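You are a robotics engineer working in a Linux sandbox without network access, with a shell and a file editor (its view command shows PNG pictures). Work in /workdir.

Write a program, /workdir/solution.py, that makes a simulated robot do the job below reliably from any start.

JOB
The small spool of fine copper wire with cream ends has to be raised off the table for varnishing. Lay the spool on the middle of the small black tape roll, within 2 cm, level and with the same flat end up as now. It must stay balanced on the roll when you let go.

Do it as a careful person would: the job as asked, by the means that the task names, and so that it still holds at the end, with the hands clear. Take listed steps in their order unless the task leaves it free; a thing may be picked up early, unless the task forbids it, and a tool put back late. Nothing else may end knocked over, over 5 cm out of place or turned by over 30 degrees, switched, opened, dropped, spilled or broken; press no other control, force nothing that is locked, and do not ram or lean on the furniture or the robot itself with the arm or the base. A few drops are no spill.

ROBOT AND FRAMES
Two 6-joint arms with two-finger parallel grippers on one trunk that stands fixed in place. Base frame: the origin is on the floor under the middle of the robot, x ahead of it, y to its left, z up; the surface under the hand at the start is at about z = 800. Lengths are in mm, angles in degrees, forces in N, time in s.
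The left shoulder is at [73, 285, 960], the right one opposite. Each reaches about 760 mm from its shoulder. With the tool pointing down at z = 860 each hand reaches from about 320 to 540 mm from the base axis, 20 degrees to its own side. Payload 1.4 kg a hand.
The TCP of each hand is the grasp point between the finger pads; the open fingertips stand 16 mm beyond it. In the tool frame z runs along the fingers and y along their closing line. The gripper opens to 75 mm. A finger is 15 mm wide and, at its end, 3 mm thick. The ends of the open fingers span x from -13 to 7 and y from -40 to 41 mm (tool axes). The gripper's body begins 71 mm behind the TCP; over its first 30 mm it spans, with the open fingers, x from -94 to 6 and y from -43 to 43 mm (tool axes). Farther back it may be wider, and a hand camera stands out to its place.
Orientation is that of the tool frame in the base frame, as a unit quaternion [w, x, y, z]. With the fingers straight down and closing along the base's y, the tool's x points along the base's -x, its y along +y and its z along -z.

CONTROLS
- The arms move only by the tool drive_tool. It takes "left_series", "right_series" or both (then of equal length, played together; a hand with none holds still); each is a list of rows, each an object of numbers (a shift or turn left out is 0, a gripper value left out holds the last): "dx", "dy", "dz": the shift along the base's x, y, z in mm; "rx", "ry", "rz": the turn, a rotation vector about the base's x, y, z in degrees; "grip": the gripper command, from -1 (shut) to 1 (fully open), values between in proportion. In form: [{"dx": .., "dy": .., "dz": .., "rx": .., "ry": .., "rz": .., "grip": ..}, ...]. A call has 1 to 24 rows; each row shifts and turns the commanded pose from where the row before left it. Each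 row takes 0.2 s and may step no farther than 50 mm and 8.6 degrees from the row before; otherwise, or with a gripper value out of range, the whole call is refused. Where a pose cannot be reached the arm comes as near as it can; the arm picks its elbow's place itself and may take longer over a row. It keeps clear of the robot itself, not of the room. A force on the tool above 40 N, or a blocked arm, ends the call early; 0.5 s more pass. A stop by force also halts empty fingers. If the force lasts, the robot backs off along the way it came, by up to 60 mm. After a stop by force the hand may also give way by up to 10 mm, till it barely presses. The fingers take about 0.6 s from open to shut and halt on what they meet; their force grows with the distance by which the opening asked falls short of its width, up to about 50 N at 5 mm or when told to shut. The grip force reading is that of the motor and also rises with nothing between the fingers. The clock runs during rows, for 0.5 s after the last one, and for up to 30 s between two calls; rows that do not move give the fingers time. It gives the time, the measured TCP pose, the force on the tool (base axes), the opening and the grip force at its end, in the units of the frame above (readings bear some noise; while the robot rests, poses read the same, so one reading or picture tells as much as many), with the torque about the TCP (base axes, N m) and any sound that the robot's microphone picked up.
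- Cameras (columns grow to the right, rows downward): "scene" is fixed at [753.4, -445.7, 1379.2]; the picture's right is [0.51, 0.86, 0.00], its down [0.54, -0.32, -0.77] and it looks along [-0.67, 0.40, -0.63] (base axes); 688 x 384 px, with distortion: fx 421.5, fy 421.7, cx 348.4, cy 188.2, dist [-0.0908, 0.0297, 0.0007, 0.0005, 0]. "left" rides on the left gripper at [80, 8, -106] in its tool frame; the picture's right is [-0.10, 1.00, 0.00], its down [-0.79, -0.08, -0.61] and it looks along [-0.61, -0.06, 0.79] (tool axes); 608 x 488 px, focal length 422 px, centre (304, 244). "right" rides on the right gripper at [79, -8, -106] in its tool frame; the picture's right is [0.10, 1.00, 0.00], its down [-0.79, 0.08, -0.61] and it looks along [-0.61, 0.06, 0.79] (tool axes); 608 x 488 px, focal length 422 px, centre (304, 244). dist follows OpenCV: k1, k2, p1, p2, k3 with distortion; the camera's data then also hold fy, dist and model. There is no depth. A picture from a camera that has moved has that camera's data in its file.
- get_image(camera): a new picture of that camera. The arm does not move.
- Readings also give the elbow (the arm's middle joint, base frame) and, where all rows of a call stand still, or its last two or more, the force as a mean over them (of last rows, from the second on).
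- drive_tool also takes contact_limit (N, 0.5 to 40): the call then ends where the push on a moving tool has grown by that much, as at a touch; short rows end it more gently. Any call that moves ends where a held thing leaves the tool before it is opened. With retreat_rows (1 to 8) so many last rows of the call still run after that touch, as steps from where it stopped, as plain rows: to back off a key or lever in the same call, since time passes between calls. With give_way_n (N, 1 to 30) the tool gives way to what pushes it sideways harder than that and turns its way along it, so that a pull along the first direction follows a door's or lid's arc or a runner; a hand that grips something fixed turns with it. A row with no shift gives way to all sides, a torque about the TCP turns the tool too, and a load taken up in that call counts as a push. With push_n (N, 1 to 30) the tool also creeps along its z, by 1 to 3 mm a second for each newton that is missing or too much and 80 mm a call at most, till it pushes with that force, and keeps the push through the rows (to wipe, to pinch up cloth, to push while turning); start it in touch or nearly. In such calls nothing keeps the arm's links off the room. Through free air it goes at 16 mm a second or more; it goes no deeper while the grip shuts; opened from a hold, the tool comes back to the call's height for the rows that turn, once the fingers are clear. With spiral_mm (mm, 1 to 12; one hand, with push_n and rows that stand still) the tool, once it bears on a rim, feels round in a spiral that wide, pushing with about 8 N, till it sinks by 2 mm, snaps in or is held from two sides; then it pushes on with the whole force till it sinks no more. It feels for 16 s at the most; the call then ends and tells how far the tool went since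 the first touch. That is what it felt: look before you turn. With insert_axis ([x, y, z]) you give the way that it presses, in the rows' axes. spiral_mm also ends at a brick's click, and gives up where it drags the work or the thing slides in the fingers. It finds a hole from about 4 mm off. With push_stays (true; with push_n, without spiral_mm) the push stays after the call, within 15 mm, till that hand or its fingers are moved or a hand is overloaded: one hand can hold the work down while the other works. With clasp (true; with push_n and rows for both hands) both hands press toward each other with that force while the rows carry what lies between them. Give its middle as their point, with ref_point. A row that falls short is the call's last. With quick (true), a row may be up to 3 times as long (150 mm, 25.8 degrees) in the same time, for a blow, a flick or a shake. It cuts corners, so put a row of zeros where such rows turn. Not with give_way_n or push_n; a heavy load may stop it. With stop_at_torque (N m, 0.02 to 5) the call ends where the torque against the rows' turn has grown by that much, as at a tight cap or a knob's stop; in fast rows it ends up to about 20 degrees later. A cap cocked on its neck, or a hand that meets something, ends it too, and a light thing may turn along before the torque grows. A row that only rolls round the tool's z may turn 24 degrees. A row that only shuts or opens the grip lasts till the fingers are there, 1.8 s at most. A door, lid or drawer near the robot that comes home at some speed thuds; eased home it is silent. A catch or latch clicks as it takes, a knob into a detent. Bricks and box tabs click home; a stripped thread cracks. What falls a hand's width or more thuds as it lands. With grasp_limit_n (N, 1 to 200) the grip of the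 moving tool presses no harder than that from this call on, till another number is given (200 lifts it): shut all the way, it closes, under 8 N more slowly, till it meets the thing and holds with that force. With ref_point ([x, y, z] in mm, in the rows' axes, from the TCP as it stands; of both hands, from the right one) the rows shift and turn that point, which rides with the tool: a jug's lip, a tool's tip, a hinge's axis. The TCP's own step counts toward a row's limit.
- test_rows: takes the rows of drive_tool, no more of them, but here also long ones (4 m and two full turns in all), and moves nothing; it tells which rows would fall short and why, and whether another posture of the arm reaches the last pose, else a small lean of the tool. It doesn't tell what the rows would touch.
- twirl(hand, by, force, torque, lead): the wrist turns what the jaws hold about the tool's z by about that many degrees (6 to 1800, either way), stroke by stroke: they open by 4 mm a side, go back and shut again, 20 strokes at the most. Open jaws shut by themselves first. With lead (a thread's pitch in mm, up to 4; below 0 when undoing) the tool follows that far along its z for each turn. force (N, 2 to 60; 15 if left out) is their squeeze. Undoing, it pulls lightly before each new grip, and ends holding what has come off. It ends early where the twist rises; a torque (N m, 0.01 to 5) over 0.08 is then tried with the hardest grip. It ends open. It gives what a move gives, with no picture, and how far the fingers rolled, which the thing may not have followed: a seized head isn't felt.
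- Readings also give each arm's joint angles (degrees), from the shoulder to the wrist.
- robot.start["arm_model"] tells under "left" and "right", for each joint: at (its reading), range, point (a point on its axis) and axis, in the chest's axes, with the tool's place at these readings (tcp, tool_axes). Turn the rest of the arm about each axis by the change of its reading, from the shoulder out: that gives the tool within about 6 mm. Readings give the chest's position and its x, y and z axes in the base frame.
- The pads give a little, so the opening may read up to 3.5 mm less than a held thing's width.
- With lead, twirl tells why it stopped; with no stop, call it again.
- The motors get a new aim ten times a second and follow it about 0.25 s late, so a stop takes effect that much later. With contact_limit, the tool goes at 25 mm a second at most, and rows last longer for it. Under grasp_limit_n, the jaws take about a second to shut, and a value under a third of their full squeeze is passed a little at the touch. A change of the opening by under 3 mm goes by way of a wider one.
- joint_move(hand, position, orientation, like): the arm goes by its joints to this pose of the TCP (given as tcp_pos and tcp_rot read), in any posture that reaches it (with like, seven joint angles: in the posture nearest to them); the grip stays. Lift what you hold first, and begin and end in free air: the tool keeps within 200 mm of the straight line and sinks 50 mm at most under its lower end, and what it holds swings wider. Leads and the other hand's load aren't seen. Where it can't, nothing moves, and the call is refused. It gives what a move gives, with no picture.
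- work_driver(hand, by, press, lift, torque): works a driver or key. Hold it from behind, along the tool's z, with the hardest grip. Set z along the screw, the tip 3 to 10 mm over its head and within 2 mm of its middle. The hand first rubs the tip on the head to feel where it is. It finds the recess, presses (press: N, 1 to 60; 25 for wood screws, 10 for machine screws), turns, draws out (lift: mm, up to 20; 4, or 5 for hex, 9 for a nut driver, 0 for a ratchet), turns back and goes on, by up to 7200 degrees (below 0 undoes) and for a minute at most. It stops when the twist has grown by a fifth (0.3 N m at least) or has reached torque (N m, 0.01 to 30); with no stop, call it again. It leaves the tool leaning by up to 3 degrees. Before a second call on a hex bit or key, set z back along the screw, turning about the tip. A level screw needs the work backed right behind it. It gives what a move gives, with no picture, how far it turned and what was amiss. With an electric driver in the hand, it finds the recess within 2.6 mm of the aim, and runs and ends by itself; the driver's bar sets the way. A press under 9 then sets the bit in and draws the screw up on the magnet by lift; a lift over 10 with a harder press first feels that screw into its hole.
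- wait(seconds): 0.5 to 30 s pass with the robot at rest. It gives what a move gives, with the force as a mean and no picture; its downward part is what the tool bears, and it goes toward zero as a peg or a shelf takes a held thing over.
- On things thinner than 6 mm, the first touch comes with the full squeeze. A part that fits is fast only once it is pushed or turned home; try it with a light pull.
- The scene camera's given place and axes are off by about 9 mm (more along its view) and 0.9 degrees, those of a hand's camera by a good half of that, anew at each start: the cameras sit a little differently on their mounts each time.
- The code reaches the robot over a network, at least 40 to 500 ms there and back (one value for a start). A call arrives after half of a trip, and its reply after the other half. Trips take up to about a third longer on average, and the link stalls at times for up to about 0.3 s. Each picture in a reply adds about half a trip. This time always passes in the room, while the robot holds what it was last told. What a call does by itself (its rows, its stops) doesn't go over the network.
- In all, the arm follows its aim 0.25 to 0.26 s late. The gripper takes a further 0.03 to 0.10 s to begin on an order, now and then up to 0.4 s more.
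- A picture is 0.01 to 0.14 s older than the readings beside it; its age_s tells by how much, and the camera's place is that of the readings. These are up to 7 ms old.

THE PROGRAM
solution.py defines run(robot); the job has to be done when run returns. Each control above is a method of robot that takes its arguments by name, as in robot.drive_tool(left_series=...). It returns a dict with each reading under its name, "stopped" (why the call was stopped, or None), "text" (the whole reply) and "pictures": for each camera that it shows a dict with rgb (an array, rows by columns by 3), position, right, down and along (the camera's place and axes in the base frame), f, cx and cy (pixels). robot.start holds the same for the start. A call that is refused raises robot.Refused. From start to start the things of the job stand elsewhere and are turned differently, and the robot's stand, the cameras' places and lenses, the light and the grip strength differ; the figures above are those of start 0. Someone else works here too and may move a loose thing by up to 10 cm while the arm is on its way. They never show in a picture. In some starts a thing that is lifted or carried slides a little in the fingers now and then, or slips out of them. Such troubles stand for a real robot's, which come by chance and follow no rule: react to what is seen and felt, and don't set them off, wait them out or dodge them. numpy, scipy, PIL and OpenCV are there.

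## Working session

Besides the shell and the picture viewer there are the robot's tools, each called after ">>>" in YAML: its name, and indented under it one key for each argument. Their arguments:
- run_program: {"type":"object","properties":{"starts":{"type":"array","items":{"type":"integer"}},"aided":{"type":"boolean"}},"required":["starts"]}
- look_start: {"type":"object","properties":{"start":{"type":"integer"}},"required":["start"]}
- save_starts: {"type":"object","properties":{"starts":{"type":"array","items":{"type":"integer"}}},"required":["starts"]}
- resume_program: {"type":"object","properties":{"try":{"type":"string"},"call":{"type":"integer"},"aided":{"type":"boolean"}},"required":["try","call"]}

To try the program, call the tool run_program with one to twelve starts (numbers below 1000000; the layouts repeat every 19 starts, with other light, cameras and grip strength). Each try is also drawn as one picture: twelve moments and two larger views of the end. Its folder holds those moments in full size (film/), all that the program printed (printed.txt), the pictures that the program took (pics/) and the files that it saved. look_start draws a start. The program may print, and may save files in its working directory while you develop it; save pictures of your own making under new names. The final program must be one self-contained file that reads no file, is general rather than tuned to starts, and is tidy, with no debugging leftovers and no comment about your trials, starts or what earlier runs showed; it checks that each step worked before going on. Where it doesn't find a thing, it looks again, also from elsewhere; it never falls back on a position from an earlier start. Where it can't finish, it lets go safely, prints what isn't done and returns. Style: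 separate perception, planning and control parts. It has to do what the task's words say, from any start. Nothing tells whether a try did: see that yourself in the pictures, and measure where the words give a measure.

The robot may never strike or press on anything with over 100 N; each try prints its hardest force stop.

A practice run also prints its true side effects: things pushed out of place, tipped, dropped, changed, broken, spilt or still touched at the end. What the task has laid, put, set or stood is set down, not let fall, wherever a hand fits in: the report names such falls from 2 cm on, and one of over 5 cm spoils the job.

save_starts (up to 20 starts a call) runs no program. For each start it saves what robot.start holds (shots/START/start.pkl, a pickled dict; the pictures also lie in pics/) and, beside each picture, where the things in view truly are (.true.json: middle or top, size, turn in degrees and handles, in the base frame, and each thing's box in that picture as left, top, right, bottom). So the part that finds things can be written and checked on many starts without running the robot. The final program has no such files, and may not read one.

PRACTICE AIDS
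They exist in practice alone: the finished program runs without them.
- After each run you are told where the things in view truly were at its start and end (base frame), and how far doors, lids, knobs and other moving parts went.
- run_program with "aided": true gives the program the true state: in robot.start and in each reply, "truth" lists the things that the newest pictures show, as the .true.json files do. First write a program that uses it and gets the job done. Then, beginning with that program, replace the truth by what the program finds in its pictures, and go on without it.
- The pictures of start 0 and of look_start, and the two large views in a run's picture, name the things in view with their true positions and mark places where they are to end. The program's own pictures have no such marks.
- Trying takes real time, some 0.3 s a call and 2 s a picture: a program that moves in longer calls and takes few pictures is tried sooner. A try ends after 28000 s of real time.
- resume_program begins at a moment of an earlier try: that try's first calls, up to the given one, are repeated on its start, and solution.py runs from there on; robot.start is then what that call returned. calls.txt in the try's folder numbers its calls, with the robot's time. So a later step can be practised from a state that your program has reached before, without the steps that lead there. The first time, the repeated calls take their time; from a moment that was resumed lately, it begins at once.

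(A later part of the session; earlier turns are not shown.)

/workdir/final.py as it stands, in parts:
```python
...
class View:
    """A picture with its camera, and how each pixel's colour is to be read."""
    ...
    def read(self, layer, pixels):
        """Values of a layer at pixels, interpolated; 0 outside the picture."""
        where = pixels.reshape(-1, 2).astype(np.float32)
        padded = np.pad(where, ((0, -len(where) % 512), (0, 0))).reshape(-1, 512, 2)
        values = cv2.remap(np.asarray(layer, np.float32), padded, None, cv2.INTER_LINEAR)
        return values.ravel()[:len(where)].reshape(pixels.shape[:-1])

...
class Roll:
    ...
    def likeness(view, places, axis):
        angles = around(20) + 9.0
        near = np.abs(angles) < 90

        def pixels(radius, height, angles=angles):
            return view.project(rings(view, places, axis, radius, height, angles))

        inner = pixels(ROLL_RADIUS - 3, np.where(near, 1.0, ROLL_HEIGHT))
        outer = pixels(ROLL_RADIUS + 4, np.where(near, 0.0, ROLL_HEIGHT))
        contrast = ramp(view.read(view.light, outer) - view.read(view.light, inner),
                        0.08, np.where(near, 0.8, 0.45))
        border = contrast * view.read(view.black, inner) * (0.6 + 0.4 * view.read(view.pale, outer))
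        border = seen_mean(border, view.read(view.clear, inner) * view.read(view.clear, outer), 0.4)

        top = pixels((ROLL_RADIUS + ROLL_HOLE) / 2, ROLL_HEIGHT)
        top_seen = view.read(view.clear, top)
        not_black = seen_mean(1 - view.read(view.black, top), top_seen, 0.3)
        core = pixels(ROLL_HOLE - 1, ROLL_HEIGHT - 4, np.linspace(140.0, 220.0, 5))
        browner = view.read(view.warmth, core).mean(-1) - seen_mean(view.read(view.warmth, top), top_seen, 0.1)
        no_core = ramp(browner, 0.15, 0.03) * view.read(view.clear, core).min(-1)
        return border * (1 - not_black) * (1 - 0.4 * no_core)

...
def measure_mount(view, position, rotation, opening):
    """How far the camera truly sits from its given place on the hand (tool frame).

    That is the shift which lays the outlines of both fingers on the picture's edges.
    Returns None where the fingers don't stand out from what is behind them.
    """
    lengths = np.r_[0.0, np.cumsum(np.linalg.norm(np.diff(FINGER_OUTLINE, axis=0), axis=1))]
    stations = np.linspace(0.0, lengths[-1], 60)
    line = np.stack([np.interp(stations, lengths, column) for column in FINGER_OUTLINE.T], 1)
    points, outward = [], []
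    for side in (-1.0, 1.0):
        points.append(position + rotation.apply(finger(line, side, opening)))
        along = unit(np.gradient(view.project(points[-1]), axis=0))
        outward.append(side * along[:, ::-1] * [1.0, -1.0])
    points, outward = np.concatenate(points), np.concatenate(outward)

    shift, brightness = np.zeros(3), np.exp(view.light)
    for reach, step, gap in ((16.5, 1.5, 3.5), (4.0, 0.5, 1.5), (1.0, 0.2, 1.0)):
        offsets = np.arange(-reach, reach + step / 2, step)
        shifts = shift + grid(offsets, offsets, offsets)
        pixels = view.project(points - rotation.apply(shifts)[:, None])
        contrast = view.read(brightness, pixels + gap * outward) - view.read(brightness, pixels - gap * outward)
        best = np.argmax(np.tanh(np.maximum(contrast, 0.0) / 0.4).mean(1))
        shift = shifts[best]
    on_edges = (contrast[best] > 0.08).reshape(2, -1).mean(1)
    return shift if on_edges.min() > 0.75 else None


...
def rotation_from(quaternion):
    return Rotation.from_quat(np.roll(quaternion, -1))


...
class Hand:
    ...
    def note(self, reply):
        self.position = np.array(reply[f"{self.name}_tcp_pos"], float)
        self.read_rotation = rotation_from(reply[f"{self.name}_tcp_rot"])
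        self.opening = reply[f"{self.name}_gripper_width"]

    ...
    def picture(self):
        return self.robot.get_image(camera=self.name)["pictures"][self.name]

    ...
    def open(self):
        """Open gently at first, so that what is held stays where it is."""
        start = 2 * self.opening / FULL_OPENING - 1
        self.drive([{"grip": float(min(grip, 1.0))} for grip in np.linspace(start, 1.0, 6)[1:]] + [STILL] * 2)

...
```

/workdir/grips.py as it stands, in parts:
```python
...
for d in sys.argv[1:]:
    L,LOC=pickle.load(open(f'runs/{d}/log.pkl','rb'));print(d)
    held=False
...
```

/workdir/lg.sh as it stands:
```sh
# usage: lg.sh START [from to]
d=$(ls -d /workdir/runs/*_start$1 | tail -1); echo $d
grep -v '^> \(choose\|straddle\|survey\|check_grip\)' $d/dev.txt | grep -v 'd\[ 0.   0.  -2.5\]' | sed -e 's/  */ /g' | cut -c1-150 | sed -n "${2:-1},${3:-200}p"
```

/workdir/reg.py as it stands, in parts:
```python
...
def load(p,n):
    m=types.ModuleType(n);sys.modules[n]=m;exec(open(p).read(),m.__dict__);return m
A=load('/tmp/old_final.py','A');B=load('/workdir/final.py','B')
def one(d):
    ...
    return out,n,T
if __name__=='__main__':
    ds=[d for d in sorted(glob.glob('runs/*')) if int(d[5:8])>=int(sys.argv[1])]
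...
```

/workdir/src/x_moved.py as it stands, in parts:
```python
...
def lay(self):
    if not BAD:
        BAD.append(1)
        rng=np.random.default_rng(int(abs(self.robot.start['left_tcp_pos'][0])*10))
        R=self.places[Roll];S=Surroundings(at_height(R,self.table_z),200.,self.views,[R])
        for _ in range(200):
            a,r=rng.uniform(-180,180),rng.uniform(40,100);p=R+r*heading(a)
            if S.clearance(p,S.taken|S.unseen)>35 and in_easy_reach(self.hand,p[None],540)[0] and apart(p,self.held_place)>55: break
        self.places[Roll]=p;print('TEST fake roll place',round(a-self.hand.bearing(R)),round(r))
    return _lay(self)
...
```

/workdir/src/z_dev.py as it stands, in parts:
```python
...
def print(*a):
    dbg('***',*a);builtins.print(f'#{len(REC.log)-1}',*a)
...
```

>>> run_program:
  starts: [26,27,46,64,65,68,21,23,28,55]
  aided: true

```text
start 26: the program ran to its end; ended at 69 s after 52 calls; force stops 0; side effects: none; picture: runs/015_start26/film.png
truly, at the start (base frame, mm): copper crossover coil middle [409.0, 365.0, 813.0], turned 96.0 degrees; small black tape roll middle [497.0, 217.0, 807.0], turned 160.0 degrees; side parallel clamp release button middle [118.0, 715.0, 886.0], slid to -0.0 (shut 0.0, open 5.0); side parallel clamp jaw middle [170.0, 724.0, 886.0], slid to 626.3 (shut 0.0, open 660.0); side parallel clamp handle middle [72.0, 768.0, 887.0], turned to -0.0 degrees (shut -2880.0, open 2880.0); long trigger clamp release button middle [213.0, 667.0, 1081.0], slid to -0.0 (shut 0.0, open 5.0); long trigger clamp jaw middle [213.0, 729.0, 1078.0], slid to 444.8 (shut 0.0, open 610.0); front parallel clamp release button middle [210.0, 674.0, 844.0], slid to -0.0 (shut 0.0, open 5.0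); short trigger clamp middle [184.0, 816.0, 843.0], turned -54.0 degrees; long trigger clamp trigger middle [213.0, 687.0, 1128.0], turned to -0.0 degrees (shut 0.0, open 22.0); front parallel clamp jaw middle [220.0, 726.0, 844.0], slid to 444.9 (shut 0.0, open 600.0); short walnut brace middle [600.0, -320.0, 815.0], turned -74.0 degrees; front parallel clamp handle middle [263.0, 627.0, 844.0], turned to 0.0 degrees (shut -2880.0, open 2880.0); sanding block middle [595.0, -200.0, 815.0], turned -114.0 degrees; short trigger clamp jaw middle [140.0, 815.0, 774.0], slid to 217.8 (shut 0.0, open 300.0); short trigger clamp trigger middle [86.0, 814.0, 731.0], turned to -0.0 degrees (shut 0.0, open 22.0)
truly, at the end (base frame, mm): copper crossover coil middle [499.0, 215.0, 828.0], turned 86.0 degrees; small black tape roll middle [497.0, 217.0, 807.0], turned 160.0 degrees; short walnut brace middle [600.0, -320.0, 815.0], turned -74.0 degrees; green trigger clamp jaw middle [682.0, 193.0, 814.0], slid to 120.0 (shut 0.0, open 150.0); green trigger clamp middle [635.0, 240.0, 817.0], turned -90.0 degrees; sanding block middle [595.0, -200.0, 815.0], turned -114.0 degrees; green trigger clamp release button middle [687.0, 131.0, 814.0], slid to -0.0 (shut 0.0, open 5.0); sponge middle [575.0, 428.0, 816.0]; maple glue block middle [570.0, 0.0, 816.0], turned 0.0 degrees; blue tape roll middle [400.0, -4.0, 818.0], turned -90.0 degrees; green trigger clamp trigger middle [734.0, 151.0, 813.0], turned to -0.0 degrees (shut 0.0, open 22.0); bamboo glue block middle [610.0, -75.0, 816.0], turned -62.0 degrees; blue shop rag middle [651.0, -493.0, 801.0]; pencil middle [800.0, 200.0, 804.0], turned -87.0 degrees; glue dish middle [730.0, 0.0, 817.0], turned -90.0 degrees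; plywood offcut middle [710.0, 462.0, 811.0], turned -99.0 degrees
truly, parts that move: side parallel clamp release button slides from 0 (shut) to 5 (open) mm: -0 at the start, -0 to -0 on the way, -0 at the end; side parallel clamp jaw slides from 0 (shut) to 660 (open) mm: 626.3 at the start, 626.3 to 626.3 on the way, 626.3 at the end; side parallel clamp handle turns from -2880 (shut) to 2880 (open) degrees: -0 at the start, -0 to -0 on the way, -0 at the end; long trigger clamp release button slides from 0 (shut) to 5 (open) mm: -0 at the start, -0 to -0 on the way, -0 at the end; long trigger clamp jaw slides from 0 (shut) to 610 (open) mm: 444.8 at the start, 444.8 to 444.8 on the way, 444.8 at the end; front parallel clamp release button slides from 0 (shut) to 5 (open) mm: -0 at the start, -0 to -0 on the way, -0 at the end; long trigger clamp trigger turns from 0 (shut) to 22 (open) degrees: -0 at the start, -0 to -0 on the way, -0 at the end; front parallel clamp jaw slides from 0 (shut) to 600 (open) mm: 444.9 at the start, 444.9 to 444.9 on the way, 444.9 at the end
#10 Trouble: the spool has been moved.
#52 Done: the spool lies on the tape roll, 3.5 mm off the roll's middle and tilted by 0.7 degrees.

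start 27: the program ran to its end; ended at 57 s after 47 calls; force stops 0; side effects: none; picture: runs/015_start27/film.png
truly, at the start (base frame, mm): copper crossover coil middle [443.0, 58.0, 813.0], turned -88.0 degrees; small black tape roll middle [315.0, 76.0, 807.0], turned 83.0 degrees; blue tape roll middle [382.0, -150.0, 818.0], turned -90.0 degrees; maple glue block middle [620.0, 50.0, 816.0], turned 0.0 degrees; sanding block middle [645.0, -150.0, 815.0], turned -114.0 degrees; bamboo glue block middle [660.0, -25.0, 816.0], turned -62.0 degrees; sponge middle [625.0, 478.0, 816.0]
truly, at the end (base frame, mm): copper crossover coil middle [314.0, 74.0, 828.0], turned -100.0 degrees; small black tape roll middle [315.0, 76.0, 807.0], turned 83.0 degrees; blue tape roll middle [382.0, -150.0, 818.0], turned -90.0 degrees; maple glue block middle [620.0, 50.0, 816.0], turned 0.0 degrees; bamboo glue block middle [660.0, -25.0, 816.0], turned -62.0 degrees; sanding block middle [645.0, -150.0, 815.0], turned -114.0 degrees
#47 Done: the spool lies on the tape roll, 2.4 mm off the roll's middle and tilted by 0.3 degrees.

start 46: the program ran to its end; ended at 97 s after 81 calls; force stops 0; side effects: none; picture: runs/015_start46/film.png
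truly, at the start (base frame, mm): copper crossover coil middle [443.0, 58.0, 813.0], turned -88.0 degrees; small black tape roll middle [315.0, 76.0, 807.0], turned 83.0 degrees; blue tape roll middle [382.0, -150.0, 818.0], turned -90.0 degrees; maple glue block middle [620.0, 50.0, 816.0], turned 0.0 degrees; sanding block middle [645.0, -150.0, 815.0], turned -114.0 degrees; bamboo glue block middle [660.0, -25.0, 816.0], turned -62.0 degrees
truly, at the end (base frame, mm): copper crossover coil middle [318.0, 72.0, 828.0], turned -114.0 degrees; small black tape roll middle [316.0, 75.0, 807.0], turned 83.0 degrees; blue tape roll middle [382.0, -150.0, 818.0], turned -90.0 degrees; maple glue block middle [620.0, 50.0, 816.0], turned 0.0 degrees; bamboo glue block middle [660.0, -25.0, 816.0], turned -62.0 degrees; sanding block middle [645.0, -150.0, 815.0], turned -114.0 degrees
truly, parts that move: green trigger clamp jaw slides from 0 (shut) to 150 (open) mm: 120 at the start, 120 to 120 on the way, 120 at the end; green trigger clamp trigger turns from 0 (shut) to 22 (open) degrees: -0 at the start, -0 to -0 on the way, -0 at the end
#9 Trouble: the spool has been moved.
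#81 Done: the spool lies on the tape roll, 3.8 mm off the roll's middle and tilted by 0.0 degrees.

start 64: the program ran to its end; ended at 66 s after 46 calls; force stops 0; side effects: none; picture: runs/015_start64/film.png
truly, at the start (base frame, mm): copper crossover coil middle [409.0, 365.0, 813.0], turned 96.0 degrees; small black tape roll middle [497.0, 217.0, 807.0], turned 160.0 degrees; side parallel clamp release button middle [118.0, 715.0, 886.0], slid to -0.0 (shut 0.0, open 5.0); side parallel clamp jaw middle [170.0, 724.0, 886.0], slid to 626.3 (shut 0.0, open 660.0); side parallel clamp handle middle [72.0, 768.0, 887.0], turned to -0.0 degrees (shut -2880.0, open 2880.0); long trigger clamp release button middle [213.0, 667.0, 1081.0], slid to -0.0 (shut 0.0, open 5.0); long trigger clamp jaw middle [213.0, 729.0, 1078.0], slid to 444.8 (shut 0.0, open 610.0); front parallel clamp release button middle [210.0, 674.0, 844.0], slid to -0.0 (shut 0.0, open 5.0); short trigger clamp middle [184.0, 816.0, 843.0], turned -54.0 degrees; long trigger clamp trigger middle [213.0, 687.0, 1128.0], turned to -0.0 degrees (shut 0.0, open 22.0); front parallel clamp jaw middle [220.0, 726.0, 844.0], slid to 444.9 (shut 0.0, open 600.0); blue tape roll middle [400.0, -4.0, 818.0], turned -90.0 degrees; front parallel clamp handle middle [263.0, 627.0, 844.0], turned to 0.0 degrees (shut -2880.0, open 2880.0); short trigger clamp jaw middle [140.0, 815.0, 774.0], slid to 217.8 (shut 0.0, open 300.0); short trigger clamp trigger middle [86.0, 814.0, 731.0], turned to -0.0 degrees (shut 0.0, open 22.0); short trigger clamp release button middle [134.0, 814.0, 712.0], slid to -0.0 (shut 0.0, open 5.0)
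truly, at the end (base frame, mm): copper crossover coil middle [499.0, 215.0, 828.0], turned 74.0 degrees; small black tape roll middle [497.0, 217.0, 807.0], turned 160.0 degrees; green trigger clamp jaw middle [682.0, 193.0, 814.0], slid to 120.0 (shut 0.0, open 150.0); green trigger clamp middle [635.0, 240.0, 817.0], turned -90.0 degrees; green trigger clamp release button middle [687.0, 131.0, 814.0], slid to -0.0 (shut 0.0, open 5.0); sponge middle [575.0, 428.0, 816.0]; maple glue block middle [570.0, 0.0, 816.0], turned 0.0 degrees; blue tape roll middle [400.0, -4.0, 818.0], turned -90.0 degrees; green trigger clamp trigger middle [734.0, 151.0, 813.0], turned to -0.0 degrees (shut 0.0, open 22.0); bamboo glue block middle [610.0, -75.0, 816.0], turned -62.0 degrees; pencil middle [800.0, 200.0, 804.0], turned -87.0 degrees; glue dish middle [730.0, 0.0, 817.0], turned -90.0 degrees; plywood offcut middle [710.0, 462.0, 811.0], turned -99.0 degrees; grey water bowl middle [590.0, 548.0, 830.0], turned -90.0 degrees; plywood offcut middle [744.0, 458.0, 811.0], turned -87.0 degrees; scrap tray middle [745.0, 460.0, 815.0], turned 0.0 degrees
truly, parts that move: side parallel clamp release button slides from 0 (shut) to 5 (open) mm: -0 at the start, -0 to -0 on the way, -0 at the end; side parallel clamp jaw slides from 0 (shut) to 660 (open) mm: 626.3 at the start, 626.3 to 626.3 on the way, 626.3 at the end; side parallel clamp handle turns from -2880 (shut) to 2880 (open) degrees: -0 at the start, -0 to -0 on the way, -0 at the end; long trigger clamp release button slides from 0 (shut) to 5 (open) mm: -0 at the start, -0 to -0 on the way, -0 at the end; long trigger clamp jaw slides from 0 (shut) to 610 (open) mm: 444.8 at the start, 444.8 to 444.8 on the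 way, 444.8 at the end; front parallel clamp release button slides from 0 (shut) to 5 (open) mm: -0 at the start, -0 to -0 on the way, -0 at the end; long trigger clamp trigger turns from 0 (shut) to 22 (open) degrees: -0 at the start, -0 to -0 on the way, -0 at the end; front parallel clamp jaw slides from 0 (shut) to 600 (open) mm: 444.9 at the start, 444.9 to 444.9 on the way, 444.9 at the end
#46 Done: the spool lies on the tape roll, 2.9 mm off the roll's middle and tilted by 0.7 degrees.

start 65: the program ran to its end; ended at 443 s after 269 calls; force stops 0; side effects: none; picture: runs/015_start65/film.png
truly, at the start (base frame, mm): copper crossover coil middle [443.0, 58.0, 813.0], turned -88.0 degrees; small black tape roll middle [315.0, 76.0, 807.0], turned 83.0 degrees; blue tape roll middle [382.0, -150.0, 818.0], turned -90.0 degrees; maple glue block middle [620.0, 50.0, 816.0], turned 0.0 degrees; sanding block middle [645.0, -150.0, 815.0], turned -114.0 degrees; bamboo glue block middle [660.0, -25.0, 816.0], turned -62.0 degrees; sponge middle [625.0, 478.0, 816.0]; green trigger clamp middle [685.0, 290.0, 817.0], turned -90.0 degrees; green trigger clamp jaw middle [732.0, 243.0, 814.0], slid to 120.0 (shut 0.0, open 150.0)
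truly, at the end (base frame, mm): copper crossover coil middle [443.0, 58.0, 813.0], turned -88.0 degrees; small black tape roll middle [315.0, 76.0, 807.0], turned 83.0 degrees; maple glue block middle [620.0, 50.0, 816.0], turned 0.0 degrees; blue tape roll middle [382.0, -150.0, 818.0], turned -90.0 degrees; bamboo glue block middle [660.0, -25.0, 816.0], turned -62.0 degrees; sanding block middle [645.0, -150.0, 815.0], turned -114.0 degrees; short walnut brace middle [650.0, -270.0, 815.0], turned -74.0 degrees; green trigger clamp middle [685.0, 290.0, 817.0], turned -90.0 degrees; bamboo panel middle [795.0, -135.0, 809.0], turned -90.0 degrees
truly, parts that move: green trigger clamp jaw slides from 0 (shut) to 150 (open) mm: 120 at the start, 120 to 120 on the way, 120 at the end; green trigger clamp release button slides from 0 (shut) to 5 (open) mm: -0 at the start, -0 to -0 on the way, -0 at the end
#9 Trouble: the fingers don't get in line with the spool.
#20 Trouble: the fingers don't get in line with the spool.
#31 Trouble: the fingers don't get in line with the spool.
#42 Trouble: the fingers don't get in line with the spool.
#53 Trouble: the fingers don't get in line with the spool.
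#64 Trouble: the fingers don't get in line with the spool.
#75 Trouble: the fingers don't get in line with the spool.
#85 Trouble: the fingers don't get in line with the spool.
#96 Trouble: the fingers don't get in line with the spool.
#107 Trouble: the fingers don't get in line with the spool.
#118 Trouble: the fingers don't get in line with the spool.
#129 Trouble: the fingers don't get in line with the spool.
#140 Trouble: the fingers don't get in line with the spool.
#151 Trouble: the fingers don't get in line with the spool.
#161 Trouble: the fingers don't get in line with the spool.
#171 Trouble: the fingers don't get in line with the spool.
#182 Trouble: the fingers don't get in line with the spool.
#192 Trouble: the fingers don't get in line with the spool.
#203 Trouble: the fingers don't get in line with the spool.
#214 Trouble: the fingers don't get in line with the spool.
#225 Trouble: the fingers don't get in line with the spool.
#236 Trouble: the fingers don't get in line with the spool.
#246 Trouble: the fingers don't get in line with the spool.
#257 Trouble: the fingers don't get in line with the spool.
#267 Trouble: the fingers don't get in line with the spool.
#269 Not done: the spool does not lie on the tape roll.

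start 68: the program ran to its end; ended at 122 s after 88 calls; force stops 0; side effects: none; picture: runs/015_start68/film.png
truly, at the start (base frame, mm): copper crossover coil middle [501.0, 182.0, 813.0], turned -73.0 degrees; small black tape roll middle [622.0, -114.0, 807.0], turned -168.0 degrees; side parallel clamp release button middle [268.0, 565.0, 886.0], slid to -0.0 (shut 0.0, open 5.0); side parallel clamp handle middle [222.0, 618.0, 887.0], turned to -0.0 degrees (shut -2880.0, open 2880.0); side parallel clamp jaw middle [320.0, 574.0, 886.0], slid to 626.3 (shut 0.0, open 660.0); long trigger clamp release button middle [363.0, 517.0, 1081.0], slid to -0.0 (shut 0.0, open 5.0); short trigger clamp middle [334.0, 666.0, 843.0], turned -54.0 degrees; long trigger clamp jaw middle [363.0, 579.0, 1078.0], slid to 444.8 (shut 0.0, open 610.0); long trigger clamp trigger middle [363.0, 536.0, 1128.0], turned to -0.0 degrees (shut 0.0, open 22.0); front parallel clamp jaw middle [370.0, 576.0, 844.0], slid to 444.9 (shut 0.0, open 600.0); front parallel clamp handle middle [413.0, 477.0, 844.0], turned to 0.0 degrees (shut -2880.0, open 2880.0); short trigger clamp jaw middle [290.0, 665.0, 774.0], slid to 217.8 (shut 0.0, open 300.0); short trigger clamp trigger middle [236.0, 664.0, 731.0], turned to -0.0 degrees (shut 0.0, open 22.0); blue tape roll middle [550.0, -227.0, 818.0], turned -90.0 degrees; short trigger clamp release button middle [284.0, 664.0, 712.0], slid to -0.0 (shut 0.0, open 5.0); front parallel clamp middle [370.0, 709.0, 844.0], turned -90.0 degrees
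truly, at the end (base frame, mm): copper crossover coil middle [625.0, -117.0, 828.0], turned -103.0 degrees; small black tape roll middle [622.0, -115.0, 807.0], turned -167.0 degrees; blue tape roll middle [550.0, -227.0, 818.0], turned -90.0 degrees; maple glue block middle [720.0, -150.0, 816.0], turned 0.0 degrees; bamboo glue block middle [760.0, -225.0, 816.0], turned -62.0 degrees; green trigger clamp release button middle [837.0, -19.0, 814.0], slid to -0.0 (shut 0.0, open 5.0); sanding block middle [745.0, -350.0, 815.0], turned -114.0 degrees; glue dish middle [880.0, -150.0, 817.0], turned -90.0 degrees; green trigger clamp jaw middle [832.0, 43.0, 814.0], slid to 120.0 (shut 0.0, open 150.0); green trigger clamp trigger middle [884.0, 1.0, 813.0], turned to -0.0 degrees (shut 0.0, open 22.0); long trigger clamp release button middle [363.0, 517.0, 1081.0], slid to -0.0 (shut 0.0, open 5.0); front parallel clamp handle middle [413.0, 477.0, 844.0], turned to 0.0 degrees (shut -2880.0, open 2880.0); side parallel clamp release button middle [268.0, 565.0, 886.0], slid to -0.0 (shut 0.0, open 5.0); long trigger clamp trigger middle [363.0, 536.0, 1128.0], turned to -0.0 degrees (shut 0.0, open 22.0); side parallel clamp jaw middle [320.0, 574.0, 886.0], slid to 626.3 (shut 0.0, open 660.0); green trigger clamp middle [785.0, 90.0, 817.0], turned -90.0 degrees
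truly, parts that move: side parallel clamp release button slides from 0 (shut) to 5 (open) mm: -0 at the start, -0 to -0 on the way, -0 at the end; side parallel clamp handle turns from -2880 (shut) to 2880 (open) degrees: -0 at the start, -0 to -0 on the way, -0 at the end; side parallel clamp jaw slides from 0 (shut) to 660 (open) mm: 626.3 at the start, 626.3 to 626.3 on the way, 626.3 at the end; long trigger clamp release button slides from 0 (shut) to 5 (open) mm: -0 at the start, -0 to -0 on the way, -0 at the end; long trigger clamp jaw slides from 0 (shut) to 610 (open) mm: 444.8 at the start, 444.8 to 444.8 on the way, 444.8 at the end; long trigger clamp trigger turns from 0 (shut) to 22 (open) degrees: -0 at the start, -0 to -0 on the way, -0 at the end; front parallel clamp jaw slides from 0 (shut) to 600 (open) mm: 444.9 at the start, 444.9 to 444.9 on the way, 444.9 at the end; front parallel clamp handle turns from -2880 (shut) to 2880 (open) degrees: 0 at the start, 0 to 0 on the way, 0 at the end
#88 Done: the spool lies on the tape roll, 4.3 mm off the roll's middle and tilted by 0.8 degrees.

start 21: the program ran to its end; ended at 69 s after 45 calls; force stops 0; side effects: none; picture: runs/015_start21/film.png
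truly, at the start (base frame, mm): copper crossover coil middle [438.0, 124.0, 813.0], turned -70.0 degrees; small black tape roll middle [429.0, -59.0, 807.0], turned 101.0 degrees; front parallel clamp handle middle [313.0, 677.0, 844.0], turned to 0.0 degrees (shut -2880.0, open 2880.0); blue tape roll middle [450.0, -307.0, 818.0], turned -90.0 degrees; maple glue block middle [620.0, 50.0, 816.0], turned 0.0 degrees; sponge middle [625.0, 478.0, 816.0]; sanding block middle [645.0, -150.0, 815.0], turned -114.0 degrees; bamboo glue block middle [660.0, -25.0, 816.0], turned -62.0 degrees; grey water bowl middle [640.0, 598.0, 830.0], turned -90.0 degrees
truly, at the end (base frame, mm): copper crossover coil middle [430.0, -60.0, 828.0], turned -91.0 degrees; small black tape roll middle [429.0, -59.0, 807.0], turned 101.0 degrees; maple glue block middle [620.0, 50.0, 816.0], turned 0.0 degrees; bamboo glue block middle [660.0, -25.0, 816.0], turned -62.0 degrees; sanding block middle [645.0, -150.0, 815.0], turned -114.0 degrees; blue tape roll middle [450.0, -307.0, 818.0], turned -90.0 degrees; short walnut brace middle [650.0, -270.0, 815.0], turned -74.0 degrees; glue dish middle [780.0, 50.0, 817.0], turned -90.0 degrees; bamboo panel middle [795.0, -135.0, 809.0], turned -90.0 degrees; green trigger clamp release button middle [737.0, 181.0, 814.0], slid to -0.0 (shut 0.0, open 5.0); green trigger clamp jaw middle [732.0, 243.0, 814.0], slid to 120.0 (shut 0.0, open 150.0)
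truly, parts that move: front parallel clamp handle turns from -2880 (shut) to 2880 (open) degrees: 0 at the start, 0 to 0 on the way, 0 at the end; green trigger clamp release button slides from 0 (shut) to 5 (open) mm: -0 at the start, -0 to -0 on the way, -0 at the end; green trigger clamp jaw slides from 0 (shut) to 150 (open) mm: 120 at the start, 120 to 120 on the way, 120 at the end; green trigger clamp trigger turns from 0 (shut) to 22 (open) degrees: -0 at the start, -0 to -0 on the way, -0 at the end
#45 Done: the spool lies on the tape roll, 2.3 mm off the roll's middle and tilted by 0.3 degrees.

start 23: the program ran to its end; ended at 150 s after 116 calls; force stops 0; side effects: none; picture: runs/015_start23/film.png
truly, at the start (base frame, mm): copper crossover coil middle [417.0, 87.0, 813.0], turned 63.0 degrees; small black tape roll middle [291.0, -263.0, 807.0], turned 23.0 degrees; blue tape roll middle [350.0, -351.0, 818.0], turned -90.0 degrees; sponge middle [525.0, 428.0, 816.0]; sanding block middle [545.0, -200.0, 815.0], turned -114.0 degrees; short walnut brace middle [550.0, -320.0, 815.0], turned -74.0 degrees; grey water bowl middle [540.0, 548.0, 830.0], turned -90.0 degrees; green trigger clamp middle [585.0, 240.0, 817.0], turned -90.0 degrees; bamboo glue block middle [560.0, -75.0, 816.0], turned -62.0 degrees; maple glue block middle [520.0, 0.0, 816.0], turned 0.0 degrees; plywood offcut middle [660.0, 462.0, 811.0], turned -99.0 degrees; blue shop rag middle [601.0, -494.0, 801.0]; green trigger clamp jaw middle [632.0, 193.0, 814.0], slid to 120.0 (shut 0.0, open 150.0); plywood offcut middle [694.0, 458.0, 811.0], turned -87.0 degrees; scrap tray middle [695.0, 460.0, 815.0], turned 0.0 degrees; bamboo panel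 middle [695.0, -185.0, 809.0], turned -90.0 degrees
truly, at the end (base frame, mm): copper crossover coil middle [291.0, -265.0, 828.0], turned 4.0 degrees; small black tape roll middle [291.0, -263.0, 807.0], turned 23.0 degrees; blue tape roll middle [350.0, -351.0, 818.0], turned -90.0 degrees; sanding block middle [545.0, -200.0, 815.0], turned -114.0 degrees; short walnut brace middle [550.0, -320.0, 815.0], turned -74.0 degrees; bamboo glue block middle [560.0, -75.0, 816.0], turned -62.0 degrees; maple glue block middle [520.0, 0.0, 816.0], turned 0.0 degrees; blue shop rag middle [601.0, -494.0, 801.0]; green trigger clamp middle [585.0, 240.0, 817.0], turned -90.0 degrees; bamboo panel middle [695.0, -185.0, 809.0], turned -90.0 degrees; green trigger clamp jaw middle [632.0, 193.0, 814.0], slid to 120.0 (shut 0.0, open 150.0)
truly, parts that move: green trigger clamp jaw slides from 0 (shut) to 150 (open) mm: 120 at the start, 120 to 120 on the way, 120 at the end; green trigger clamp release button slides from 0 (shut) to 5 (open) mm: -0 at the start, -0 to -0 on the way, -0 at the end; green trigger clamp trigger turns from 0 (shut) to 22 (open) degrees: -0 at the start, -0 to -0 on the way, -0 at the end
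#8 Trouble: the spool has been moved.
#71 Trouble: the spool isn't seen in the fingers.
#116 Done: the spool lies on the tape roll, 2.7 mm off the roll's middle and tilted by 0.4 degrees.

start 28: the program ran to its end; ended at 91 s after 83 calls; force stops 0; side effects: none; picture: runs/015_start28/film.png
truly, at the start (base frame, mm): copper crossover coil middle [418.0, 118.0, 813.0], turned 13.0 degrees; small black tape roll middle [342.0, 84.0, 807.0], turned -88.0 degrees; blue tape roll middle [450.0, -80.0, 818.0], turned -90.0 degrees; front parallel clamp handle middle [313.0, 577.0, 844.0], turned to 0.0 degrees (shut -2880.0, open 2880.0); sponge middle [625.0, 378.0, 816.0]; front parallel clamp release button middle [260.0, 624.0, 844.0], slid to -0.0 (shut 0.0, open 5.0); maple glue block middle [620.0, -50.0, 816.0], turned 0.0 degrees; grey water bowl middle [640.0, 498.0, 830.0], turned -90.0 degrees; green trigger clamp middle [685.0, 190.0, 817.0], turned -90.0 degrees; side parallel clamp jaw middle [220.0, 674.0, 886.0], slid to 626.3 (shut 0.0, open 660.0); front parallel clamp jaw middle [270.0, 676.0, 844.0], slid to 444.9 (shut 0.0, open 600.0); bamboo glue block middle [660.0, -125.0, 816.0], turned -62.0 degrees
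truly, at the end (base frame, mm): copper crossover coil middle [343.0, 82.0, 828.0], turned 8.0 degrees; small black tape roll middle [342.0, 84.0, 807.0], turned -88.0 degrees; blue tape roll middle [450.0, -80.0, 818.0], turned -90.0 degrees; maple glue block middle [620.0, -50.0, 816.0], turned 0.0 degrees; bamboo glue block middle [660.0, -125.0, 816.0], turned -62.0 degrees; green trigger clamp jaw middle [732.0, 143.0, 814.0], slid to 120.0 (shut 0.0, open 150.0); sponge middle [625.0, 378.0, 816.0]; green trigger clamp middle [685.0, 190.0, 817.0], turned -90.0 degrees
truly, parts that move: front parallel clamp handle turns from -2880 (shut) to 2880 (open) degrees: 0 at the start, 0 to 0 on the way, 0 at the end; front parallel clamp release button slides from 0 (shut) to 5 (open) mm: -0 at the start, -0 to -0 on the way, -0 at the end; side parallel clamp jaw slides from 0 (shut) to 660 (open) mm: 626.3 at the start, 626.3 to 626.3 on the way, 626.3 at the end; front parallel clamp jaw slides from 0 (shut) to 600 (open) mm: 444.9 at the start, 444.9 to 444.9 on the way, 444.9 at the end; green trigger clamp jaw slides from 0 (shut) to 150 (open) mm: 120 at the start, 120 to 120 on the way, 120 at the end; green trigger clamp release button slides from 0 (shut) to 5 (open) mm: -0 at the start, -0 to -0 on the way, -0 at the end; green trigger clamp trigger turns from 0 (shut) to 22 (open) degrees: -0 at the start, -0 to -0 on the way, -0 at the end
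#21 Trouble: the spool doesn't sit well in the fingers.
#83 Done: the spool lies on the tape roll, 2.5 mm off the roll's middle and tilted by 0.6 degrees.

start 55: the program ran to its end; ended at 122 s after 92 calls; force stops 0; side effects: none; picture: runs/015_start55/film.png
truly, at the start (base frame, mm): copper crossover coil middle [439.0, 187.0, 813.0], turned -45.0 degrees; small black tape roll middle [548.0, -160.0, 807.0], turned -115.0 degrees; long trigger clamp release button middle [263.0, 617.0, 1081.0], slid to -0.0 (shut 0.0, open 5.0); front parallel clamp handle middle [313.0, 577.0, 844.0], turned to 0.0 degrees (shut -2880.0, open 2880.0); front parallel clamp release button middle [260.0, 624.0, 844.0], slid to -0.0 (shut 0.0, open 5.0); long trigger clamp jaw middle [263.0, 679.0, 1078.0], slid to 444.8 (shut 0.0, open 610.0); side parallel clamp jaw middle [220.0, 674.0, 886.0], slid to 626.3 (shut 0.0, open 660.0); front parallel clamp jaw middle [270.0, 676.0, 844.0], slid to 444.9 (shut 0.0, open 600.0); blue tape roll middle [450.0, -220.0, 818.0], turned -90.0 degrees; side parallel clamp handle middle [122.0, 718.0, 887.0], turned to -0.0 degrees (shut -2880.0, open 2880.0); short trigger clamp jaw middle [190.0, 765.0, 774.0], slid to 217.8 (shut 0.0, open 300.0); grey water bowl middle [640.0, 498.0, 830.0], turned -90.0 degrees; maple glue block middle [620.0, -50.0, 816.0], turned 0.0 degrees; sponge middle [625.0, 378.0, 816.0]; side parallel clamp middle [505.0, 670.0, 886.0], turned 179.0 degrees; bamboo glue block middle [660.0, -125.0, 816.0], turned -62.0 degrees
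truly, at the end (base frame, mm): copper crossover coil middle [551.0, -162.0, 828.0], turned -88.0 degrees; small black tape roll middle [548.0, -160.0, 807.0], turned -115.0 degrees; blue tape roll middle [450.0, -220.0, 818.0], turned -90.0 degrees; bamboo glue block middle [660.0, -125.0, 816.0], turned -62.0 degrees; sanding block middle [645.0, -250.0, 815.0], turned -114.0 degrees; maple glue block middle [620.0, -50.0, 816.0], turned 0.0 degrees; short walnut brace middle [650.0, -370.0, 815.0], turned -74.0 degrees; bamboo panel middle [795.0, -235.0, 809.0], turned -90.0 degrees; glue dish middle [780.0, -50.0, 817.0], turned -90.0 degrees; green trigger clamp release button middle [737.0, 81.0, 814.0], slid to -0.0 (shut 0.0, open 5.0); front parallel clamp handle middle [313.0, 577.0, 844.0], turned to 0.0 degrees (shut -2880.0, open 2880.0); green trigger clamp trigger middle [784.0, 101.0, 813.0], turned to -0.0 degrees (shut 0.0, open 22.0); green trigger clamp jaw middle [732.0, 143.0, 814.0], slid to 120.0 (shut 0.0, open 150.0); long trigger clamp release button middle [263.0, 617.0, 1081.0], slid to -0.0 (shut 0.0, open 5.0); paint brush middle [885.0, -20.0, 806.0], turned -85.0 degrees; front parallel clamp release button middle [260.0, 624.0, 844.0], slid to -0.0 (shut 0.0, open 5.0)
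truly, parts that move: long trigger clamp release button slides from 0 (shut) to 5 (open) mm: -0 at the start, -0 to -0 on the way, -0 at the end; front parallel clamp handle turns from -2880 (shut) to 2880 (open) degrees: 0 at the start, 0 to 0 on the way, 0 at the end; front parallel clamp release button slides from 0 (shut) to 5 (open) mm: -0 at the start, -0 to -0 on the way, -0 at the end; long trigger clamp jaw slides from 0 (shut) to 610 (open) mm: 444.8 at the start, 444.8 to 444.8 on the way, 444.8 at the end; side parallel clamp jaw slides from 0 (shut) to 660 (open) mm: 626.3 at the start, 626.3 to 626.3 on the way, 626.3 at the end; front parallel clamp jaw slides from 0 (shut) to 600 (open) mm: 444.9 at the start, 444.9 to 444.9 on the way, 444.9 at the end; side parallel clamp handle turns from -2880 (shut) to 2880 (open) degrees: -0 at the start, -0 to -0 on the way, -0 at the end; short trigger clamp jaw slides from 0 (shut) to 300 (open) mm: 217.8 at the start, 217.8 to 217.8 on the way, 217.8 at the end
#10 Trouble: the spool has been moved.
#92 Done: the spool lies on the tape roll, 4.5 mm off the roll's middle and tilted by 0.6 degrees.
```

```bash
cd /workdir && sh lg.sh 65 1 32; python3 show.py 015_start65 3,5,9
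```

```text
/workdir/runs/015_start65
 {'spool': array([447., 57., 800.]), 'tape roll': array([305., 76., 804.])}
#1 t6.6 r d[ -50.1 -194.6 -2.7] -> [222.8, -240.5, 981.1] F[2.7, 2.6, 1] w75.1 S[443, 58, 813] t0 R[315, 76, 807] 
#2 t9.4 l d[ -63.6 -109.1 -52.6] -> [256, 119.6, 930.1] F[0.5, 0.6, 0.8] w75.1 S[443, 58, 813] t0 R[315, 76, 807] 
 #3 tape roll: [312. 72. 790.2] axis [ 1.9 -0.8] like 0.74 sup 0.86
#4 t13.5 l d[136. -28. -0.1] -> [392.5, 90.2, 932.1] F[0.5, 0.2, 0.5] w75.1 S[443, 58, 813] t0 R[315, 76, 807] 
 #5 spool: [447. 53.1 792. ] axis [-0.2 -0.2] like 0.91 sup 0.93
> pick_up
 yaw off 0 pitch 20
#8 t18.0 l d[ 34.9 -25.3 -69. ] -> [424.9, 68.8, 863.1] F[-5.5, 1.9, -0.1] w75.1 S[443, 58, 813] t0 R[315, 76, 807] 
 #9 spool: [445.1 52.6 793.4] axis [ 0.2 -0.1] like 0.87 sup 0.88
*** Trouble: the fingers don't get in line with the spool.
> clear_hand
#11 t23.4 l d[ 0. 0. 66.8] -> [426.8, 67.6, 917.8] F[-0.3, 0.1, -2.5] w75.1 S[443, 58, 813] t0 R[315, 76, 807] 
 {'spool': array([445.3, 52.5, 793.5]), 'tape roll': array([316.5, 70.1, 792.8])}
#12 t24.4 l d[ 0. 0. 12.2] -> [426.8, 67.8, 929.8] F[0.5, 0.2, -2.3] w75.1 S[443, 58, 813] t0 R[315, 76, 807] 
#13 t26.8 l d[-158.7 45.7 0.2] -> [272.4, 110.9, 939] F[0.1, -0.8, 0.3] w75.1 S[443, 58, 813] t0 R[315, 76, 807] 
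 #14 tape roll: [317.1 69.4 792.5] axis [-0. 0.7] like 0.75 sup 0.85
#15 t30.7 l d[118.2 -23.2 -9. ] -> [386, 89.2, 930.5] F[-4.5, 2.3, -1.5] w75.1 S[443, 58, 813] t0 R[315, 76, 807] 
 #16 spool: [446.7 53.8 792.1] axis [-0.1 -0.6] like 0.89 sup 0.91
> pick_up
 yaw off 0 pitch 20
#19 t35.4 l d[ 41.4 -24.6 -67. ] -> [426, 64.6, 866.4] F[-1.8, -0.4, 0.8] w75.1 S[443, 58, 813] t0 R[315, 76, 807] 
 #20 spool: [445.5 52.9 793.5] axis [ 0.1 -0.1] like 0.87 sup 0.89
*** Trouble: the fingers don't get in line with the spool.
> clear_hand
#22 t40.8 l d[ 0. 0. 63.6] -> [427, 65.9, 919.9] F[0.2, -0.2, -2.2] w75.1 S[443, 58, 813] t0 R[315, 76, 807] 
 {'spool': array([445.7, 52.8, 793.5]), 'tape roll': array([317.1, 71.2, 792. ])}
#23 t41.8 l d[ 0. 0. 10.1] -> [427.3, 65.4, 929.4] F[-4.9, 2.7, -3.3] w75.1 S[443, 58, 813] t0 R[315, 76, 807] 
#24 t44.1 l d[-158.8 49. 0.6] -> [273.2, 111.8, 936.8] F[3.2, -1.7, 0.8] w75.1 S[443, 58, 813] t0 R[315, 76, 807] 
 #25 tape roll: [316.7 69.7 792.5] axis [0. 0.2] like 0.75 sup 0.84
#26 t47.9 l d[117.8 -23.9 -6.8] -> [386.1, 88.6, 932] F[-5.1, 2.1, -1] w75.1 S[443, 58, 813] t0 R[315, 76, 807] 
 #27 spool: [447.2 53. 792.3] axis [-0.3 -0.2] like 0.89 sup 0.92
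```

View /tmp/a.png

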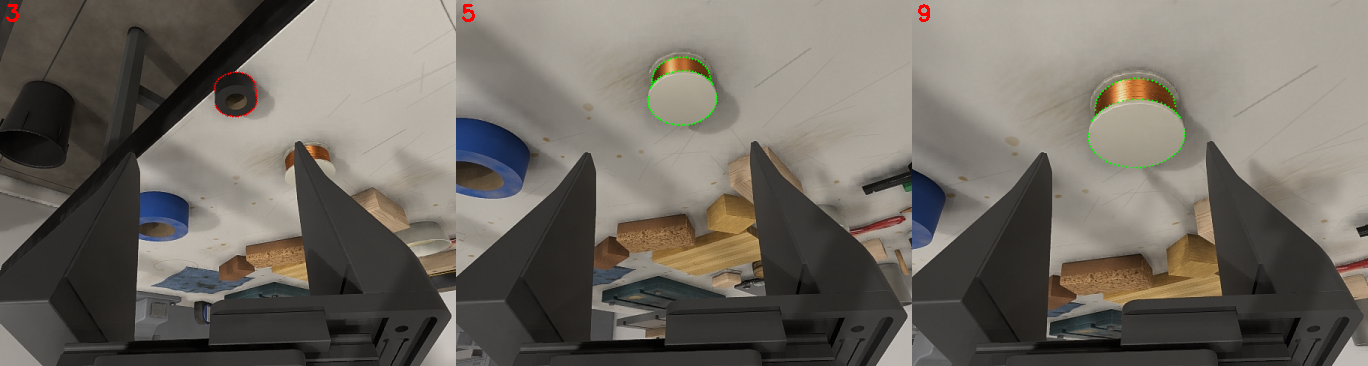

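```bash
cd /workdir && cat > mt.py <<'EOF'
import sys,pickle,numpy as np,cv2
src=open('final.py').read().replace("return shift if on_edges.min()","DBG.update(locals());return shift if on_edges.min()")
DBG={}
exec(src)
np.set_printoptions(precision=2,suppress=True)
def frames(d):
    L,_=pickle.load(open(f'runs/{d}/log.pkl','rb'));last=L[0][2]
    for k,(n,a,x) in enumerate(L):
        if 'left_tcp_pos' in x: last=x
        if n=='get_image' and a['camera']!='scene':
            h=a['camera'];yield k,h,x['pictures'][h],np.array(last[h+'_tcp_pos']),rotation_from(last[h+'_tcp_rot']),last[h+'_gripper_width']
if __name__=='__main__':
    ims=[]
    for k,h,pic,p,r,w in list(frames(sys.argv[1]))[:4]:
        v=View(pic);m=measure_mount(v,p,r,w);print(k,h,m,DBG['shift'],DBG['on_edges'],DBG['contrast'][DBG['best']][::4])
        im=cv2.resize(pic['rgb'],None,fx=2,fy=2,interpolation=cv2.INTER_CUBIC)
        for u in DBG['pixels'][DBG['best']]: cv2.circle(im,tuple(np.round((u+.5)*2-.5).astype(int).tolist()),1,(0,255,0),-1)
        ims.append(im[300:760,100:1150])
    cv2.imwrite('/tmp/a.png',np.vstack(ims[1:3])[...,::-1])
EOF
python3 mt.py 015_start65
```

```text
3 left None [-8.3 10.  11.4] [0.35 0.92] [-0.    0.    0.    0.   -0.02  0.01  0.    0.    0.09  0.23  0.13  0.
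  0.01  0.27  0.43  0.61  0.64  0.48  0.5  -0.01  0.06  0.44  0.36  0.36
  0.15  0.42  0.36  0.47  0.44  0.1 ]
5 left None [-0.4  6.3 -5.9] [1.  0.4] [ 0.62  0.64  0.68  0.69  0.55  0.46  0.45  0.42  0.52  0.58  0.47  0.49
  0.46  0.54  0.62  0.18  0.36  0.44  0.47  0.31  0.2   0.   -0.01  0.01
 -0.04 -0.04 -0.07 -0.02 -0.04 -0.03]
9 left None [ 0.5  7.2 -6.2] [1.   0.62] [ 0.49  0.48  0.41  0.39  0.43  0.38  0.3   0.44  0.42  0.35  0.37  0.39
  0.41  0.45  0.42  0.35  0.46  0.33  0.32  0.02  0.03 -0.01  0.3   0.34
  0.33  0.33  0.31 -0.   -0.02  0.01]
14 left None [ 0.5  7.5 -6.4] [0.97 0.6 ] [ 0.22  0.12  0.1   0.46  0.56  0.66  0.51  0.72  0.72  0.65  0.58  0.51
  0.66  0.7   0.46  0.64  0.45  0.29  0.29 -0.01 -0.37 -0.13  0.24  0.44
  0.35  0.32  0.3  -0.01 -0.03 -0.02]
```

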